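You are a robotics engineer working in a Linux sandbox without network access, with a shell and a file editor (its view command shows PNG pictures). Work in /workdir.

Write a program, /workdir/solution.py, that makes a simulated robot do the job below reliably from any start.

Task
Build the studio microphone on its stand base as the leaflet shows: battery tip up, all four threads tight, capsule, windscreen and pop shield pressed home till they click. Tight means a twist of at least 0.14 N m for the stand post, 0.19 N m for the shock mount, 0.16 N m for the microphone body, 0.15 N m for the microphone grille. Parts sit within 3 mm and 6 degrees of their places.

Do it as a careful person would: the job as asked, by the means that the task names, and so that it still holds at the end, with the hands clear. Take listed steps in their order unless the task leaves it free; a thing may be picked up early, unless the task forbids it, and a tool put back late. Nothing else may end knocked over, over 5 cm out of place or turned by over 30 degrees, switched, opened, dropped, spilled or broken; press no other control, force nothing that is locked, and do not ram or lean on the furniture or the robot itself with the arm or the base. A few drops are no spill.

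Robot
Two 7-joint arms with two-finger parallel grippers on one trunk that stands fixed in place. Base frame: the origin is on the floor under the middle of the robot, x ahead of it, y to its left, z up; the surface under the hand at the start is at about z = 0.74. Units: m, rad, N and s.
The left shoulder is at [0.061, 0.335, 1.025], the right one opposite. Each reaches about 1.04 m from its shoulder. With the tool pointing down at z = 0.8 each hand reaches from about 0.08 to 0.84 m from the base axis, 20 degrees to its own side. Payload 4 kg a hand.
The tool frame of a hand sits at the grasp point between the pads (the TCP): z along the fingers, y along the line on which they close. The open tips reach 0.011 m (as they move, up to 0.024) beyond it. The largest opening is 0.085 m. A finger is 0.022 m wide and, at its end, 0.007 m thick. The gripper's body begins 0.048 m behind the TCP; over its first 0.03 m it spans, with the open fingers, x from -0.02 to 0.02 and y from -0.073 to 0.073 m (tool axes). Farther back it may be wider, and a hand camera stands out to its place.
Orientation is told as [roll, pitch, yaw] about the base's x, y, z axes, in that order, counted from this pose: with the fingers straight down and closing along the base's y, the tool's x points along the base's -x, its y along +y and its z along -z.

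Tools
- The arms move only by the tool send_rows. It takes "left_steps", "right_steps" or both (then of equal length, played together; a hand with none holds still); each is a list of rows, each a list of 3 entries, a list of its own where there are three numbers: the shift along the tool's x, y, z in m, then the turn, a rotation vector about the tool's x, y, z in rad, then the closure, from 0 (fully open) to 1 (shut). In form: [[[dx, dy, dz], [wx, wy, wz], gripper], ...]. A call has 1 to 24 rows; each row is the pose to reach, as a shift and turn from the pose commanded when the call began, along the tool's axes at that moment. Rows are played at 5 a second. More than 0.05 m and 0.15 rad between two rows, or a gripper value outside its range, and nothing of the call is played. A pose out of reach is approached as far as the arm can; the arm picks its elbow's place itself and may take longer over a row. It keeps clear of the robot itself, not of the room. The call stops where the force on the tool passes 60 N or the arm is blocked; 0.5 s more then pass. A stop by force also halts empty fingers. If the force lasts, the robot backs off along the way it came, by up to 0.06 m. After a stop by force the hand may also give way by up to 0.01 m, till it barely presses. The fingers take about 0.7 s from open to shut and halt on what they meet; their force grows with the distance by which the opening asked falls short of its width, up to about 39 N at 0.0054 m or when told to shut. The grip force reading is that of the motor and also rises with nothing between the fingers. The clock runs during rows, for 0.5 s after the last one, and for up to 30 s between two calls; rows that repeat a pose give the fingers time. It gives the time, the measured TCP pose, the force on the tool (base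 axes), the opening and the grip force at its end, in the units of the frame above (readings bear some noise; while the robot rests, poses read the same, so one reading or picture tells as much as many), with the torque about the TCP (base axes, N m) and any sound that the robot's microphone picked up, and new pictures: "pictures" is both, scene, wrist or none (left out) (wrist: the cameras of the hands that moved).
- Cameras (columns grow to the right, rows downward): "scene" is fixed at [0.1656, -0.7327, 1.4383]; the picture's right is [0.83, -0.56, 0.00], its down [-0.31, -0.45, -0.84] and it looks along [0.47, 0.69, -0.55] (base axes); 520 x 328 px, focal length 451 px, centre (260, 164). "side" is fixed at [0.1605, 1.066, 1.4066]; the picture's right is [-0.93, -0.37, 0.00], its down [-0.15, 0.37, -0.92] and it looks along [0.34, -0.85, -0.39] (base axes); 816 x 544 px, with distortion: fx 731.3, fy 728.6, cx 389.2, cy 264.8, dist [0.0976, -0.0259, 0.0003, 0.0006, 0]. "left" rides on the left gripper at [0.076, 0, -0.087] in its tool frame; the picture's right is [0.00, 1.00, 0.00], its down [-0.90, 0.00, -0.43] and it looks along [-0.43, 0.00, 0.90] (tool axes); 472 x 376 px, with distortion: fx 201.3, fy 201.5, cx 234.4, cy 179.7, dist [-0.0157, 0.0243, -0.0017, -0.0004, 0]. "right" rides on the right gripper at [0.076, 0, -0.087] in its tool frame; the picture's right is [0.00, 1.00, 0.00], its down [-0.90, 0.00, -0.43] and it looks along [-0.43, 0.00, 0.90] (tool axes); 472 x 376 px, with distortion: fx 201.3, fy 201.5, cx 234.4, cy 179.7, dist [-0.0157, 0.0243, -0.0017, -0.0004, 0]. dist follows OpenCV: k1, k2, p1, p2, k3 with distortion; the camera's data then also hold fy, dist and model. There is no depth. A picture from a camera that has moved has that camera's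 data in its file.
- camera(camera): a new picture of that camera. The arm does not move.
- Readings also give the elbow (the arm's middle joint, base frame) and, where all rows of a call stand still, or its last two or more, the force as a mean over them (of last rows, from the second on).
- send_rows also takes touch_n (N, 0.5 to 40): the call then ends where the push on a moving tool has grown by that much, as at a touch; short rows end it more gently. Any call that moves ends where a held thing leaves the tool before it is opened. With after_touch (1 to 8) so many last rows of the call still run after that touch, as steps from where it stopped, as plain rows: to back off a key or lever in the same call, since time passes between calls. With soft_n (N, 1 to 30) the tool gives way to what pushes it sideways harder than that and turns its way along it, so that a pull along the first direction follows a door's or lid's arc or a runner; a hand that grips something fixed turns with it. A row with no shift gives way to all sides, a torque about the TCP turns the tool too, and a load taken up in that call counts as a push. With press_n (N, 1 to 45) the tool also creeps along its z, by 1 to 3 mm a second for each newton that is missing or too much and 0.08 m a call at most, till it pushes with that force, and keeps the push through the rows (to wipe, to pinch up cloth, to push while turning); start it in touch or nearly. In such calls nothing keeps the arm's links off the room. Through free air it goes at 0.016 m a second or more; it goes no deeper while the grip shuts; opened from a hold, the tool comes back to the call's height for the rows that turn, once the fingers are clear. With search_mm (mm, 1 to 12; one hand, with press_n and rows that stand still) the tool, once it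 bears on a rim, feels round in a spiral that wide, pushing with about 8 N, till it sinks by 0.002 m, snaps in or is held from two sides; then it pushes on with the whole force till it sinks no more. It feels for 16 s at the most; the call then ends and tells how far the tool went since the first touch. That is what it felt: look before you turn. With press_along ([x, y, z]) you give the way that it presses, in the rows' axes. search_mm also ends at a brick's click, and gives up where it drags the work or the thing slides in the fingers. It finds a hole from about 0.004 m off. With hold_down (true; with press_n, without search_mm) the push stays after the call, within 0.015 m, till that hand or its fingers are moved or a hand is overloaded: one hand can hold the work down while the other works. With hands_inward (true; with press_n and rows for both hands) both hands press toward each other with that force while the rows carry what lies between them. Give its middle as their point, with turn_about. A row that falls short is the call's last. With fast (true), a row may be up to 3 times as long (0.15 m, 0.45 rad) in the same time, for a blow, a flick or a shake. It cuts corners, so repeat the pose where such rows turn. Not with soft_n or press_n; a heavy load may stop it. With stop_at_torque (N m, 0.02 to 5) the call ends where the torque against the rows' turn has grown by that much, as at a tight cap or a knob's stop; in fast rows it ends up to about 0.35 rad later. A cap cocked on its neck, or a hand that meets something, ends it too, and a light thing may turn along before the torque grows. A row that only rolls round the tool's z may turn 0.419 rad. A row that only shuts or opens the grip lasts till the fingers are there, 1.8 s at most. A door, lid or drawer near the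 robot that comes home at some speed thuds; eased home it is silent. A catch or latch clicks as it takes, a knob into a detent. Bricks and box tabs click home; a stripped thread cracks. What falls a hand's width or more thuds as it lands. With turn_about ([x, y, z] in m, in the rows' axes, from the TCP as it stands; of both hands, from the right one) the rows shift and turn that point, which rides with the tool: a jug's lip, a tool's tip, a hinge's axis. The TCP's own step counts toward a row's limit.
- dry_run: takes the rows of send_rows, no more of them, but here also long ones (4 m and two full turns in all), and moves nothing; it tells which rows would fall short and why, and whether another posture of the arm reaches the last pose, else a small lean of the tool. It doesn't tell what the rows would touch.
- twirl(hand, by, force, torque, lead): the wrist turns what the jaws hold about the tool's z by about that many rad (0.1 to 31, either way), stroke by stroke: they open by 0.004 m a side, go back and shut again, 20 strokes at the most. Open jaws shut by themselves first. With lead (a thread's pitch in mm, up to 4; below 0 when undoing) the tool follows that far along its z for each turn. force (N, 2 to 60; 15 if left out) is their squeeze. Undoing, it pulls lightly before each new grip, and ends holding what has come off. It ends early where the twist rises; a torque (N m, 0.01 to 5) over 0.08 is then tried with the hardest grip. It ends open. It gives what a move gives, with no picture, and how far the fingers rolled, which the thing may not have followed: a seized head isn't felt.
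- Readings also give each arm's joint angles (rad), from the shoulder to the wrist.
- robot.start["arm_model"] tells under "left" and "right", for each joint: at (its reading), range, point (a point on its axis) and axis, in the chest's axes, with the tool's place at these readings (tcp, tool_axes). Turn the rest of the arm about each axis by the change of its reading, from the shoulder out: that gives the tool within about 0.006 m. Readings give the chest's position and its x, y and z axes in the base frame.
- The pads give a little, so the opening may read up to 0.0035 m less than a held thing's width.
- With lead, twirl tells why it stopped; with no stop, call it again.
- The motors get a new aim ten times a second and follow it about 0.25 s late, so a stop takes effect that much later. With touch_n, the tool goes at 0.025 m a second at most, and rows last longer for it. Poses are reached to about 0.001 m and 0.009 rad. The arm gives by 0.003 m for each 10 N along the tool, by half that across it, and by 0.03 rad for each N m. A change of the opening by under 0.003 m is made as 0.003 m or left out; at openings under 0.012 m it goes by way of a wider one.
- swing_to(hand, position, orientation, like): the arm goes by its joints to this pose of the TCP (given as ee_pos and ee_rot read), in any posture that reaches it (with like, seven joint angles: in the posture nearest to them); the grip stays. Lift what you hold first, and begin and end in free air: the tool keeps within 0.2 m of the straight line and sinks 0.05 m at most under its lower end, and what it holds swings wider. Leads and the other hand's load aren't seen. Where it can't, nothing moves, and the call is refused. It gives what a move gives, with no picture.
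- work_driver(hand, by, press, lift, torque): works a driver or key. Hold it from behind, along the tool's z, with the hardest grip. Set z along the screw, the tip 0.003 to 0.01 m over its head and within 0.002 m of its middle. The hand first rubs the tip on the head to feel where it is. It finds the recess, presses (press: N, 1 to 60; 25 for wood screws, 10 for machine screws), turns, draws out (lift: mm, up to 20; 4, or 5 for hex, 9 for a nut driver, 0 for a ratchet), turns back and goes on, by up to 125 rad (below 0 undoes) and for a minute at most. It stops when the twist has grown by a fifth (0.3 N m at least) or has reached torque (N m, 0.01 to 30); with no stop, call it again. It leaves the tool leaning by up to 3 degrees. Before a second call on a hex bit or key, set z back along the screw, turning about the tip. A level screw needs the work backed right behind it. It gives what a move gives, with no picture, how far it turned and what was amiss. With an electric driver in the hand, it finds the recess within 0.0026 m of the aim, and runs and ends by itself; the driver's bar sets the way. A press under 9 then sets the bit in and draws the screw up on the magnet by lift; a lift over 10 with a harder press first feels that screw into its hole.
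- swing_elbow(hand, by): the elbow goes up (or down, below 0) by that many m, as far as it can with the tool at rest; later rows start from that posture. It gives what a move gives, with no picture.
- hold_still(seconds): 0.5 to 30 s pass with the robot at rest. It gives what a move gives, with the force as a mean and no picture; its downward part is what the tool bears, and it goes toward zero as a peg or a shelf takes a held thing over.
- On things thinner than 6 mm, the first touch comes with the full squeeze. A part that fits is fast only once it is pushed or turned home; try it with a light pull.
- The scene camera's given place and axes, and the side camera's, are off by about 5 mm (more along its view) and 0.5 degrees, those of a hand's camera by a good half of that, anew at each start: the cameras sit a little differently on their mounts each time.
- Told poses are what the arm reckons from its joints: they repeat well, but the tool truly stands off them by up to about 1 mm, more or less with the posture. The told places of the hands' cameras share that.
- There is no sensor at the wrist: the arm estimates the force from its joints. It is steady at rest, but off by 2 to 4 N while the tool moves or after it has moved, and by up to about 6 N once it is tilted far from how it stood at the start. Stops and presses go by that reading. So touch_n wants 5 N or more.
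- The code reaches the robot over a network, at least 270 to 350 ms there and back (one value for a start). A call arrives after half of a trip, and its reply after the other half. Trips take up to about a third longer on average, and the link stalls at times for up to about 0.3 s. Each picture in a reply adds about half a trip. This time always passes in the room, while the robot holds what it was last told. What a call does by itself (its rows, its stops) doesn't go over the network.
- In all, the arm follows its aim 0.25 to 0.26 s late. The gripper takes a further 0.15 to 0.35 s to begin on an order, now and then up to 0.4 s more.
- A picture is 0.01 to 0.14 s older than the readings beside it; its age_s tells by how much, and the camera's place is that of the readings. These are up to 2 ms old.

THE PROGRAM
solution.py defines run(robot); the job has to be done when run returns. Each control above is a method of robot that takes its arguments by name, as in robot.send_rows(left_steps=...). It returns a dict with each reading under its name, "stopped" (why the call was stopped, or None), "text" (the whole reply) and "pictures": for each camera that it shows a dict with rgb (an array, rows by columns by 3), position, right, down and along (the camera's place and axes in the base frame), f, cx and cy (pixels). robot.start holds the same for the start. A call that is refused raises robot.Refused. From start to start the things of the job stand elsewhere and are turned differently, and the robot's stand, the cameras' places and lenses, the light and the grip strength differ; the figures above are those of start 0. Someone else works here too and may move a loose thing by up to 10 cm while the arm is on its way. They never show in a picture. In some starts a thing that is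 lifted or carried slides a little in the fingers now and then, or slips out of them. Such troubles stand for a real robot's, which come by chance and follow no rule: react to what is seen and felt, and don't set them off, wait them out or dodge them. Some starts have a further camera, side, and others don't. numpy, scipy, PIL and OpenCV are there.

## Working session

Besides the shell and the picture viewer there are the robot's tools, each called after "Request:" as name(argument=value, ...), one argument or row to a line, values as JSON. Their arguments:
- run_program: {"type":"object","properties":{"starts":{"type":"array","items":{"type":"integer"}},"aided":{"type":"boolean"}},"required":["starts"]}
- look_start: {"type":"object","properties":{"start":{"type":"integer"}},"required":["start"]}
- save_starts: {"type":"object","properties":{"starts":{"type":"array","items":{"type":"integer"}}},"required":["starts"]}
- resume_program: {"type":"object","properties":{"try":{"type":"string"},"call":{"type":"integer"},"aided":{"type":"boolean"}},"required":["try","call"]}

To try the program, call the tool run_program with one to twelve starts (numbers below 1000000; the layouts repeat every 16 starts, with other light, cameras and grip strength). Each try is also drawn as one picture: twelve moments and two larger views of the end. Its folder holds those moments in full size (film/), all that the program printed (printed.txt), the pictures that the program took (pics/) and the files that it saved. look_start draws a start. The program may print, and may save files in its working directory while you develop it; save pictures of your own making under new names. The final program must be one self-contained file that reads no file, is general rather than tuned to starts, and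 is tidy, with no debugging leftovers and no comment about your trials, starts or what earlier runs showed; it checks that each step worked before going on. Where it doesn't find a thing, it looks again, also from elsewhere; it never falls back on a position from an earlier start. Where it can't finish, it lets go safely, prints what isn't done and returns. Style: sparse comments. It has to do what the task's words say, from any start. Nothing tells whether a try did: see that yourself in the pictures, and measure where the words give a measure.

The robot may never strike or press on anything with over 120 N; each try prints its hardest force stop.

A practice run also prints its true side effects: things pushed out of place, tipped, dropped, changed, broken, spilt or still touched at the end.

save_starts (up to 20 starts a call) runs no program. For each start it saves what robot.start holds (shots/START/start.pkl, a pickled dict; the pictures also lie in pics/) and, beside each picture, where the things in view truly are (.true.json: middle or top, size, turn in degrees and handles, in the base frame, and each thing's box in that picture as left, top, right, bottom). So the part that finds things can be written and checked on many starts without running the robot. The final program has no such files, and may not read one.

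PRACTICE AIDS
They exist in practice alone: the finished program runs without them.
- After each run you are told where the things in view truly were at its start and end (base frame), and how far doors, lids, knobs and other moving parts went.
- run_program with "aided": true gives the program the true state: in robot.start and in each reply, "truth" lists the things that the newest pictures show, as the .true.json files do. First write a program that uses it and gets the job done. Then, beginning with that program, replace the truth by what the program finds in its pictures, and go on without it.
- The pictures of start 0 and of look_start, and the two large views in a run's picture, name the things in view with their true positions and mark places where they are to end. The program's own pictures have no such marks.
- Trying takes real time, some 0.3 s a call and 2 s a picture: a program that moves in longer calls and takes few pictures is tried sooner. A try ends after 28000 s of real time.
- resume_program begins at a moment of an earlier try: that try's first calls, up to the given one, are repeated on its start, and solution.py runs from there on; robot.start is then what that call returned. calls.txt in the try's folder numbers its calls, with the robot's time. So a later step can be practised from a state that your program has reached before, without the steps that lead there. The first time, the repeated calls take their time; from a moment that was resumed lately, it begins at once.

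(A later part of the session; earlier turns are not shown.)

```bash
cd /workdir && cat src/6_plan.py; cat dev/hook.py; export OMP_NUM_THREADS=1 OPENBLAS_NUM_THREADS=1; dev/mk.sh; time python3 dev/mock.py 0 1 2>&1 | tail -20
```

```text
# ---------------------------------------------------------------- planning

FITTER = "right"
SOCKET_HEADING = np.radians(-42)
STAND_OFF = 0.07
SAG = 0.025  # how far a part may slide down in the fingers
FIT, STAND, LAY, SHIFT = range(4)
PROGRESS_COST = np.array([0.0, 1.5, 4.0, 6.5])
SLANTS = 15, 30, 38, 45, 55, 62, 68, 80, 90, 105, 120, 130, 145, 180


class Grasp:
    """A pose of a tool on a part; offset and attitude are the part's pose in the tool's axes."""

    def __init__(self, arm, part, p, R, width, opening, use):
        self.arm, self.part, self.width, self.opening, self.use = arm, part, width, opening, use
        self.soft = part.name == "windscreen"
        self.fix(p, R)

    def fix(self, p, R):
        self.p, self.R = p, R
        self.offset, self.attitude = (self.part.p - p) @ R, R.T @ self.part.R

    def holds(self):
        """Whether the fingers stand as far apart as the part would keep them."""
        return max(self.width / 3, self.width - 0.008 * (1 + self.soft)) < self.arm.gap < self.width + 0.004

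    def follow(self):
        """Move the part along with the hand, unless the fingers have lost it."""
        arm, part = self.arm, self.part
        if arm.gap < self.width and not self.holds():
            arm.load = part.p = None
            raise Slipped(f"the {part.name} slipped out of the fingers")
        part.p, part.R = arm.p + arm.R @ self.offset, arm.R @ self.attitude

    @property
    def before(self):
        return self.p - STAND_OFF * self.R[:, 2]

    def holding(self, p, R):
        """The tool's poses that bring the part to p and R."""
        axes = R @ self.attitude.T
        return p - axes @ self.offset, axes


def crowding(distance, scale):
    return 4 * np.exp(-np.maximum(distance, -5 * scale) / scale)


def grips(part):
    """Ways to hold the part, in its own axes: fingertips, tool axes, width, use and cost."""
    width, top, levels = part.grip
    slant, level, depth, around = (rows := grid(SLANTS, levels, [0, 5, 12], ROUND, [width])).T[:4]
    bite = depth * np.sin(np.radians(slant)) + 11 * np.abs(np.cos(np.radians(slant)))
    cost = crowding(bite, 2) + 0.5 - depth / 40 + np.abs(level - levels[:1]) / 20
    if part.name == "base":
        rows = np.concatenate([grid([lean], [top + lean / 6], [0], ROUND, [width], [STAND], [lean / 8])
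                               for lean in (0, 15, 30)])
    elif part.name == "pop shield":
        leans = [62, 75, 90, 105, 118]
        rows = np.r_[np.c_[rows, np.full(len(rows), FIT), cost][(np.abs(slant - 53) < 17) & (around == 180)],
                     grid(leans, [26, 38, 50], [2], [180], [width], [LAY], [1]),
                     grid(leans, NECK_LEVELS, [2], [180], [NECK_WIDTH], [LAY], [1]),
                     grid(leans, NECK_LEVELS, [4], [162, 171, 189, 198], [NECK_WIDTH], [LAY], [2])]
    else:
        rows = np.r_[grid([0], [top], [0], ROUND, [width], [FIT, STAND], [0]),
                     np.c_[rows, np.digitize(slant, [0, 70, 160]), cost]]
    slant, level, depth, around, width, use, cost = rows.T
    slant, radial = np.radians(slant)[:, None], heading(np.radians(around))
    along, closing = -np.cos(slant) * UP - np.sin(slant) * radial, np.cross(UP, radial)
    tips = (UP * level[:, None] + along * depth[:, None]) / 1000
    ways = [np.c_[tips, along, closing * flip, width / 1000, use, cost] for flip in (1, -1)]
    if part.round:
        around, flip, depth, aside = grid(np.radians(ROUND), [1, -1], [0.001, 0.004, 0.009], [0, -1, 1]).T
        along = heading(around)
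        tips = UP * part.length / 2 + along * depth[:, None] + np.cross(UP, along) * 0.007 * aside[:, None]
        by_ends = np.tile([part.length, LAY], (len(tips), 1))
        ways.append(np.c_[tips, along, flip[:, None] * UP, by_ends, 1 + np.abs(aside) + (depth < 0.004)])
    tips, along, closing, rest = np.split(np.concatenate(ways), [3, 6, 9], axis=1)
    use = rest[:, 1].astype(int)
    return tips, frame(along, np.cross(closing, along)), rest[:, 0], use, rest[:, 2] + PROGRESS_COST[use]


def plan_grasp(scene, arms, part, failed=()):
    """The best grasp that brings the part nearer to being fitted, or None."""
    tips, R, width, use, cost = grips(part)
    R, tips = part.R @ R, placed(tips, part.p, part.R)
    p = tips - R[:, :, 2] * tip_reach(width)[:, None]
    lean = angle_between(R[:, :, 2], -UP)
    closed = placed_spheres(hand_spheres(width), p, R)
    cost += crowding(scene.headroom(closed) + 0.001, 0.001) + 0.5 * lean ** 2
    cost += crowding((part.distance(closed[:, -len(PALM):, :3]) - PALM[:, 3]).min(axis=1), 0.003)
    if part.round:
        cost[(use == FIT) & (not scene.stands(part))] = np.inf
    for grasp in failed:
        cost += 3 * np.exp(-norm(p - grasp.p) / 0.02 - norm(R - grasp.R).max(axis=1) / 0.5)
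    index, margin = grid(np.flatnonzero((cost < 12) & (lean < 1.22)), [0.004, 0.007, 0.012]).T
    p, R, width, use, cost = (values[index.astype(int)] for values in (p, R, width, use, cost))
    opening = np.minimum(width + 2 * margin, WIDEST)
    hand = placed_spheres(hand_spheres(opening), p, R)
    sweep = [hand - np.pad(R[:, None, :, 2] * back, ((0, 0), (0, 0), (0, 1)))
             for back in (0, 0.006, 0.013, 0.026, 0.045, STAND_OFF)]
    sweep += [placed_spheres(hand_spheres(gap), p + shift, R)
              for gap, shift in ((width, 0), (width, 0.025 * UP), (WIDEST, -STAND_OFF * R[:, :, 2]))]
    cost += crowding(np.min([scene.clearance(spheres, part) for spheres in sweep], axis=0), 0.004)
    cost += crowding(np.min([scene.headroom(spheres) for spheres in sweep[:3]], axis=0) + 0.001, 0.001)
    cost += crowding((opening - width) / 2, 0.002)

    options = []
    short = np.argsort(cost)[:500]
    for arm in arms.values():
        q, strain = arm.solve(p[short], R[short])
        strain = np.maximum(strain, arm.solve(p[short] - STAND_OFF * R[short, :, 2], R[short], q, 6)[1])
        strain[scene.clearance(arm.forearm(q)) < 0.01] = np.inf
        strain[(use[short] == FIT) & (arm.hand != FITTER) & part.round] = np.inf
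        away = norm(p[short] - STAND_OFF * R[short, :, 2] - arm.p) + 0.05 * norm(R[short] - arm.R).max(axis=1)
        total = cost[short] + strain + 0.4 * np.minimum(away / 0.05, 1) + 0.3 * (arm.hand != FITTER)
        options += [(total[k], Grasp(arm, part, p[i], R[i], width[i], opening[i], use[i]))
                    for k, i in enumerate(short) if strain[k] < 1]
    hopeless = set()
    for total, grasp in sorted(options, key=lambda option: option[0]):
        kind = grasp.arm, grasp.use, *np.round(part.axis @ np.c_[grasp.R, grasp.p], 3)
        if total < 16 and kind not in hopeless:
            if can_fit(scene, grasp) if grasp.use == FIT else plan_place(scene, arms, grasp):
                return grasp
            if part.round and grasp.use != FIT:
                hopeless.add(kind)
    return None


def can_fit(scene, grasp):
    """Whether the hand can centre the part by a crosswise grip, and bring it to its seat."""
    part, arm = grasp.part, grasp.arm
    if not part.round:
        p, R = grasp.holding(*scene.seat(part))
        return np.isfinite(ease(scene, arm, p[None], R[None], grasp.width + 0.006, part)[0])
    R = rolled(grasp.R, np.linspace(0, np.pi / 2, 7))
    p = np.tile(grasp.p, (7, 1))
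    spheres = placed_spheres(hand_spheres(grasp.opening), p, R)
    return scene.clearance(spheres, part).min() > 0.006 and arm.solve(p, R)[1].max() < 0.7


def ease(scene, arm, p, R, gap, part):
    """The cost of coming to each of these poses along the tool's z; infinite where it can't be."""
    hand = hand_spheres(gap)
    q, strain = arm.solve(p, R)
    free = scene.clearance(arm.forearm(q), part)
    for spheres, shift in ((hand, 0), (hand, 0.05 * UP), (hand_spheres(WIDEST), -STAND_OFF * R[:, :, 2])):
        free = np.minimum(free, scene.clearance(placed_spheres(spheres, p + shift, R), part))
        strain = np.maximum(strain, arm.solve(p + shift, R, q, 5)[1])
    fine = (strain < 0.9) & (free > 0.008) & (scene.headroom(placed_spheres(hand, p, R)) > 0.002)
    return np.where(fine, crowding(free, 0.008) + 2 * strain, np.inf)


def plan_side_view(scene, grasp):
    """A pose of the tool that shows the part from another side than the way in to the grasp."""
    aside = heading(np.radians([90, 135, 180, 225, 270])) @ grasp.R.T
    p = grasp.before + np.concatenate([0.11 * aside + UP * rise for rise in (0.01, 0.06, 0.12)])
    R = np.tile(grasp.R, (len(p), 1, 1))
    cost = sum(ease(scene, grasp.arm, at, R, WIDEST, None) for at in (p, (p + grasp.before) / 2))
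    _, down, ahead = (((grasp.part.middle - p) @ grasp.R - CAMERA_PLACE) @ CAMERA_AXES).T
    cost += 8 * p[:, 2] + norm(p - grasp.arm.p) + 6 * np.maximum(np.abs(down / ahead + 0.1) - 0.45, 0)
    return p[cost.argmin()] if np.isfinite(cost.min()) else grasp.before + 0.04 * UP, grasp.R


def plan_place(scene, arms, grasp):
    """Where to set the grasped part down in the open, as its (p, R), or None."""
    part, mat, gap = grasp.part, scene.mat, min(grasp.width + 0.02, WIDEST)
    lay = grasp.use == LAY or part.name == "pop shield"
    if part is scene.base:
        spots = placed(grid([-0.125, -0.105], np.arange(-0.24, 0.2, 0.02), [0]), mat.p, mat.R)
        turns = turn(UP * SOCKET_HEADING)[None]
        cost = 6 * np.abs(spots[:, 1] + 0.04)
    else:
        rows = [-0.14, -0.1, -0.06, 0.05, 0.08, 0.11, 0.14]
        spots = placed(grid(rows, np.arange(-0.2, 0.21, 0.04), [0]), mat.p, mat.R)
        posture = TOOL_DOWN if grasp.use == SHIFT else np.eye(3)
        if lay:
            posture = frame(-grasp.attitude[2] * [1, part.round, 0], UP).T
        turns = turn(UP * np.radians(ROUND)[:, None]) @ posture
        to_base, fitter = norm(spots - scene.base.p), arms[FITTER]
        strain = fitter.solve(spots + (STAND_OFF + 0.06) * UP, fitter.upright(spots, 0))[1]
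        cost = (2 * norm(spots - part.p) + 2 * to_base + 30 * np.maximum(0.15 - to_base, 0)
                + 1.5 * (mat.height(spots) < MAT) + crowding(0.9 - strain, 0.25))
        cost += sum(2 * (norm(spots - earlier) < 0.05) for earlier in part.stood)
    spots[:, 2] = mat.height(spots)
    room = scene.clearance(np.c_[spots + 0.02 * UP, np.full(len(spots), part.radius)][:, None], part)
    cost += np.where(room > 0.02, crowding(room, 0.02), np.inf)
    spot, way = grid(np.argsort(cost)[:16], range(len(turns))).T
    R = turns[way]
    p = spots[spot] - R[:, :, 2] * [1, 1, 0] * part.length / 2
    p[:, 2] -= (R[:, 2] @ part.skin.T).min(axis=1)
    if part.name == "pop shield":
        hand = placed_spheres(hand_spheres(gap), *grasp.holding(p, R))
        p[:, 2] += np.maximum(0, 0.003 - scene.headroom(hand))
    at, axes = grasp.holding(p, R)
    cost = cost[spot] + ease(scene, grasp.arm, at, axes, gap, part) + 0.15 * norm(axes - grasp.R).max(axis=1)
    if lay:
        top, skin = R[:, :, 2], placed(part.skin, p, R)
        grip = p + top * part.grip[2][0] / 1000 + 0.03 * unit(UP + 0.55 * top)
        cost += ease(scene, fitter, grip, frame(-UP - 0.55 * top, top), gap + 0.012, part)
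        room = scene.clearance(np.pad(skin, ((0, 0), (0, 0), (0, 1))), part)
        cost[(room < 0.015) | (np.ptp(mat.height(skin), axis=1) > 0)] = np.inf
    best = cost.argmin()
    return (p[best], R[best]) if np.isfinite(cost[best]) else None


def ways(start, end, low):
    """Corners of routes, and how far the tool has turned at each: first those up, across and
    down, the short or low ones foremost; then detours drawn at random."""
    def in_order(routes):
        def cost(route):
            corners, turned = route
            length = norm(np.diff(corners, axis=0)).sum()
            return length + 3 * low * corners[:, 2].max() + abs(turned[2] - 0.5) / 8
        return sorted(routes, key=cost)

    sideways, plain = unit(np.cross(end - start + [1e-6, 0, 0], UP)), []
    for rise, aside, arch, turned in grid(np.arange(0, 0.34, 0.03), [0, 0.1, -0.1, 0.2, -0.2],
                                          [0, 0.08], [0.5, 0, 1]):
        level = min(start[2], end[2]) + rise
        first, last = (p + UP * max(level - p[2], 0) for p in (start, end))
        middle = (first + last) / 2 + aside * sideways + arch * UP
        plain.append((np.array([start, first, middle, last, end]), [0, 0, turned, 1, 1]))
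    random, detours = np.random.default_rng(0), []
    for spread in np.linspace(0.02, 0.12, 800):
        first, middle, last = random.normal(spread * UP, spread, (3, 3))
        corners = [start, start + first, (start + first + end + last + middle) / 2, end + last, end]
        detours.append((np.array(corners), [0, *np.sort(np.clip(random.uniform(-0.5, 1.5, 3), 0, 1)), 1]))
    return in_order(plain) + in_order(detours)


def too_close(free, ps, margin):
    """By how much rows lack the margin; near its ends a route need do little better than they."""
    wanted = np.minimum(*(free[end] + 0.15 * norm(ps - ps[end]) for end in (0, -1)))
    return max(0, (np.minimum(wanted, margin) - free).max()) / (0.75 * margin)


def plan_route(scene, arm, p, R):
    """Rows that take the tool to p and R, clear of things and within the joints' ranges."""
    spheres, held, margin = hand_spheres(arm.gap), None, 0.025
    if arm.load:
        held, margin = arm.load.part, 0.015
        skin = placed(held.skin[::3], arm.load.offset, arm.load.attitude)
        spheres = np.r_[spheres, np.pad(skin, ((0, 0), (0, 1)))]
    q = arm.solve(np.array([arm.p, p]), np.array([arm.R, R]))[0]
    q[0, 6] += 2 * np.pi * np.round((arm.q[6] - q[0, 6]) / (2 * np.pi))
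    ps, Rs = path([arm.p, p], arm.R, R, 0.05)
    rolls = np.unwrap(np.r_[q[0, 6], arm.solve(ps, Rs)[0][:, 6]])
    winding = np.round((q[1, 6] - rolls[-1]) / (2 * np.pi) * (arm.axes[6] @ arm.tool[:, 2]))
    best, least = None, 1.0
    for corners, turned in ways(arm.p, p, bool(held)):
        ps, Rs = path(corners, arm.R, R, 0.025 if held else 0.04, turned, winding)
        fault = 0
        if scene.mat:
            shapes = placed_spheres(spheres, ps, Rs)
            free = np.minimum(scene.clearance(shapes, held), scene.headroom(shapes) - 0.008)
            fault = too_close(free, ps, margin)
            if held and fault < least:
                sagging = shapes[:, -len(skin):] - [0, 0, SAG, 0]
                fault += min(0.5, too_close(scene.clearance(sagging, held), ps, margin))
        if fault < least:
            q, strain = arm.solve(ps, Rs, rounds=15)
            fault += 2 * max(0, strain.max() - max(0.6, strain[0], strain[-1]))
            fault += bool(scene.mat and scene.clearance(arm.forearm(q), held).min() < -0.005)
        if fault < least - 0.1:
            best, least = (ps, Rs), fault
        if least < 0.2:
            break
    if best is None:
        raise NoWay(f"the {arm.hand} arm finds no way")
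    return best


# ================= dev hooks
import pickle, time, traceback, os
FULL={'base':'stand base','post':'stand post','shock mount':'shock mount','body':'microphone body','battery':'microphone battery','capsule':'microphone capsule','grille':'microphone grille','windscreen':'foam windscreen','pop shield':'pop shield'}
VERBOSE=False; LOG=open('log.txt','a'); TRUTH={}; ST={'n':0,'t':0}
_print=print
def log(*a):
    with np.printoptions(precision=3,suppress=True,linewidth=200): _print('%3d %4.0f'%(ST['n'],ST['t']),*a,file=LOG,flush=True)
def print(*a):
    log('PRINT',*a); _print(*[str(x)[:150] for x in a])
    if isinstance(a[0],Exception) and not isinstance(a[0],Trouble): log('TRACE',traceback.format_exc())
def mm(v): return '('+' '.join('%.1f'%(x*1e3) for x in np.ravel(v))+')'
class Spy:
    def __init__(s,r): s.r=r; s.start=r.start; s.Refused=r.Refused
    def __getattr__(s,name):
        def call(**kw):
            ST['n']+=1; o=getattr(s.r,name)(**kw); ST['t']=o.get('time_s',ST['t'])
            if name=='camera':
                TRUTH.clear()
                for t in o.get('truth') or []: TRUTH[t['name']]=t
                ST['truth']=dict(TRUTH)
            extra=[l[:130].replace('; the commanded pose is now the measured one','') for l in o['text'].split('\n') if not l.startswith(('left_','right_','chest','time_s','stops so far')) and 'joints allow' not in l and 'as much as was asked' not in l]
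            if name=='twirl':
                ST['tw']=ST.get('tw',0)+o['fingers rolled']
                if o['stopped'] or VERBOSE: log('    twirl %.1f sum %.1f'%(o['fingers rolled'],ST.pop('tw')),np.array(o['right_joint angles']),o['stopped'],o.get('right_ft_torque'),[l for l in extra if l.startswith('heard')])
            elif extra and name not in('camera','swing_elbow'): log('   ',name,extra)
            return o
        return call
def err(part,p=None,R=None):
    t=TRUTH.get(FULL[part.name]); p=part.p if p is None else p; R=part.R if R is None else R
    if p is None: return 'LOST'+(' true %s tilt %d'%(t['centre'],t['tilt']) if t else '')
    L=.036 if part.name=='base' else part.length; m=p+R[:,2]*L/2; tilt=np.degrees(angle_between(R[:,2],UP))
    s='at %s tilt %.0f'%(mm(m),tilt)
    if t:
        s+=' err %s dtilt %.0f'%(mm(m-t['centre']),tilt-t['tilt'])
        if part.name=='base': s+=' dyaw %.1f'%((np.degrees(np.arctan2(R[1,0],R[0,0]))-t['yaw']+90+180)%360-180)
    return s
def after(cls,name,fn):
    old=getattr(cls,name)
    def new(s,*a,**k):
        r=old(s,*a,**k); fn(s,r,*a,**k); return r
    setattr(cls,name,new)
def before(cls,name,fn):
    old=getattr(cls,name)
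    def new(s,*a,**k):
        fn(s,*a,**k); return old(s,*a,**k)
    setattr(cls,name,new)
def _read(s,reply): s.force=np.array(reply[s.hand+'_ft_force']); s.torque=np.array(reply[s.hand+'_ft_torque'])
before(Arm,'read',_read)
def _look(s,v,arm):
    pickle.dump(dict(n=ST['n'],hand=arm.hand,gap=arm.gap,corr=arm.correction,truth=ST.get('truth'),mat=s.scene.mat and (s.scene.mat.p,s.scene.mat.R),parts={n:(t.p,t.R) for n,t in s.scene.parts.items()},load=arm.load and arm.load.part.name),open('looks.pkl','ab'))
after(Job,'look',_look)
before(Job,'look_around',lambda s,*a,**k:log('survey for:',[n for n,t in s.scene.parts.items() if t.p is None]))
def _rev(s,r,v,t):
    q=Fit(s.scene,t,v).quality(t.p,t.R) if t.p is not None else 0
    log('review',len(v),t.name,err(t),'q %.1f'%q,[n for n,o in s.scene.parts.items() if o.p is None and o is not t] or '')
after(Job,'review',_rev)
after(Job,'calibrate',lambda s,r,a:log('calib',a.hand,mm(a.correction),err(s.scene.base)))
after(Job,'locate_base',lambda s,r,*a,**k:log('tower',err(s.scene.base)))
def _there(s,g):
    part=g.part; v=s.look(g.arm); fit=Fit(s.scene,part,[v]); p,R=fit.adjust(part.p,part.R,[.006,.006,0,0,0,0])
    log('there',fit.area(p,R),'q %.2f'%fit.quality(p,R),'d %.1f'%(norm(p-part.p)*1e3)); s.look=lambda arm:v
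    try: return _is(s,g)
    finally: del s.look
_is=Job.is_there; Job.is_there=_there
after(Job,'check_hold',lambda s,r,a:log('hold',err(a.load.part).split('err')[-1]))
after(Job,'feel_in',lambda s,r,a,p,*k:log('feel_in',r,mm((a.p-p)@s.scene.base.R)))
after(Job,'push_home',lambda s,r,*a:log('felt',mm(r)))
before(Job,'pick',lambda s,g:log('pick',g.part.name,g.arm.hand[0],'FSLX'[g.use],'a%.0f lean %.0f m%.0f w%.0f'%(np.degrees(angle_between(-g.R[:,2],g.part.axis)),np.degrees(angle_between(-g.R[:,2],UP)),(g.opening-g.width)*500,g.width*1e3)))
after(Job,'close_on',lambda s,r,g:(abs(g.arm.gap-g.width)>.0012 or norm(g.arm.force)>6) and log('    gap %.1f F'%(g.arm.gap*1e3),g.arm.force))
def _drive(s,r,arm,p,R):
    q=arm.solve(arm.p[None],arm.R[None])[0][0]
    if abs(q[6]-arm.q[6])>.5: log('    posture',arm.hand,arm.q,'model',q)
after(Job,'drive',_drive)
def _move(s,r,p,R=None,stride=0,**k):
    if 'touch_n' in k and not r: log('    touch at %+.1f F'%((s.p-p)[2]*1e3),s.force)
after(Arm,'move',_move)
after(Arm,'press',lambda s,r,f,*a,**k:log('    press',f,mm(s.p),s.force))
after(Job,'set_down',lambda s,r,g:log('set',g.part.name,mm(g.part.p)))
def _save(s):
    st=dict(scene=s.scene,arms={h:{k:v for k,v in vars(a).items() if k!='robot'} for h,a in s.arms.items()})
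    class P(pickle.Pickler):
        def reducer_override(p,o):
            if type(o).__name__ in('Scene','Thing','Piece','Mat'): return (str,(type(o).__name__,)) if False else (dict,((('__cls',type(o).__name__),),),None,None,iter(vars(o).items()))
            return NotImplemented
    P(open('state%03d.pkl'%ST['n'],'wb')).dump(st); log('== step',s.remaining()[0])
before(Job,'advance',_save)
def _revive(o,memo):
    if isinstance(o,dict) and '__cls' in o:
        if id(o) not in memo:
            memo[id(o)]=x=object.__new__(globals()[o['__cls']])
            for k,v in o.items():
                if k!='__cls': setattr(x,k,_revive(v,memo))
        return memo[id(o)]
    if isinstance(o,dict): return {k:_revive(v,memo) for k,v in o.items()}
    if isinstance(o,list): return [_revive(v,memo) for v in o]
    return o
_run=run
def run(robot):
    t0=time.time(); robot=Spy(robot)
    try:
        if RESUME:
            raw=pickle.load(open(RESUME,'rb')); st=_revive(raw,{}); ST['n']=int(RESUME[-7:-4])
            def init(s,r):
                s.robot=r; s.scene=st['scene']; s.arms={}
                for n,t in s.scene.parts.items():
                    t.shape(t.pieces); t.stood=getattr(t,'stood',[])
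                    if n!='base': t.grip=GRIPS[n]; t.shape(SHAPES[n])
                for h in SIDES: s.arms[h]=a=object.__new__(Arm); vars(a).update(st['arms'][h]); a.robot=r; a.calibrated=a.correction.any()
            Job.__init__=init
        _run(robot)
    except Exception:
        log(traceback.format_exc()); _print(traceback.format_exc()[-600:])
    log('end real %.0f cpu %.0f'%(time.time()-t0,time.process_time()))
1820 solution.py
0 ok 458c 176s 
1 ok 431c 158s 
real	2m58.546s
user	5m25.779s
sys	0m8.840s
```

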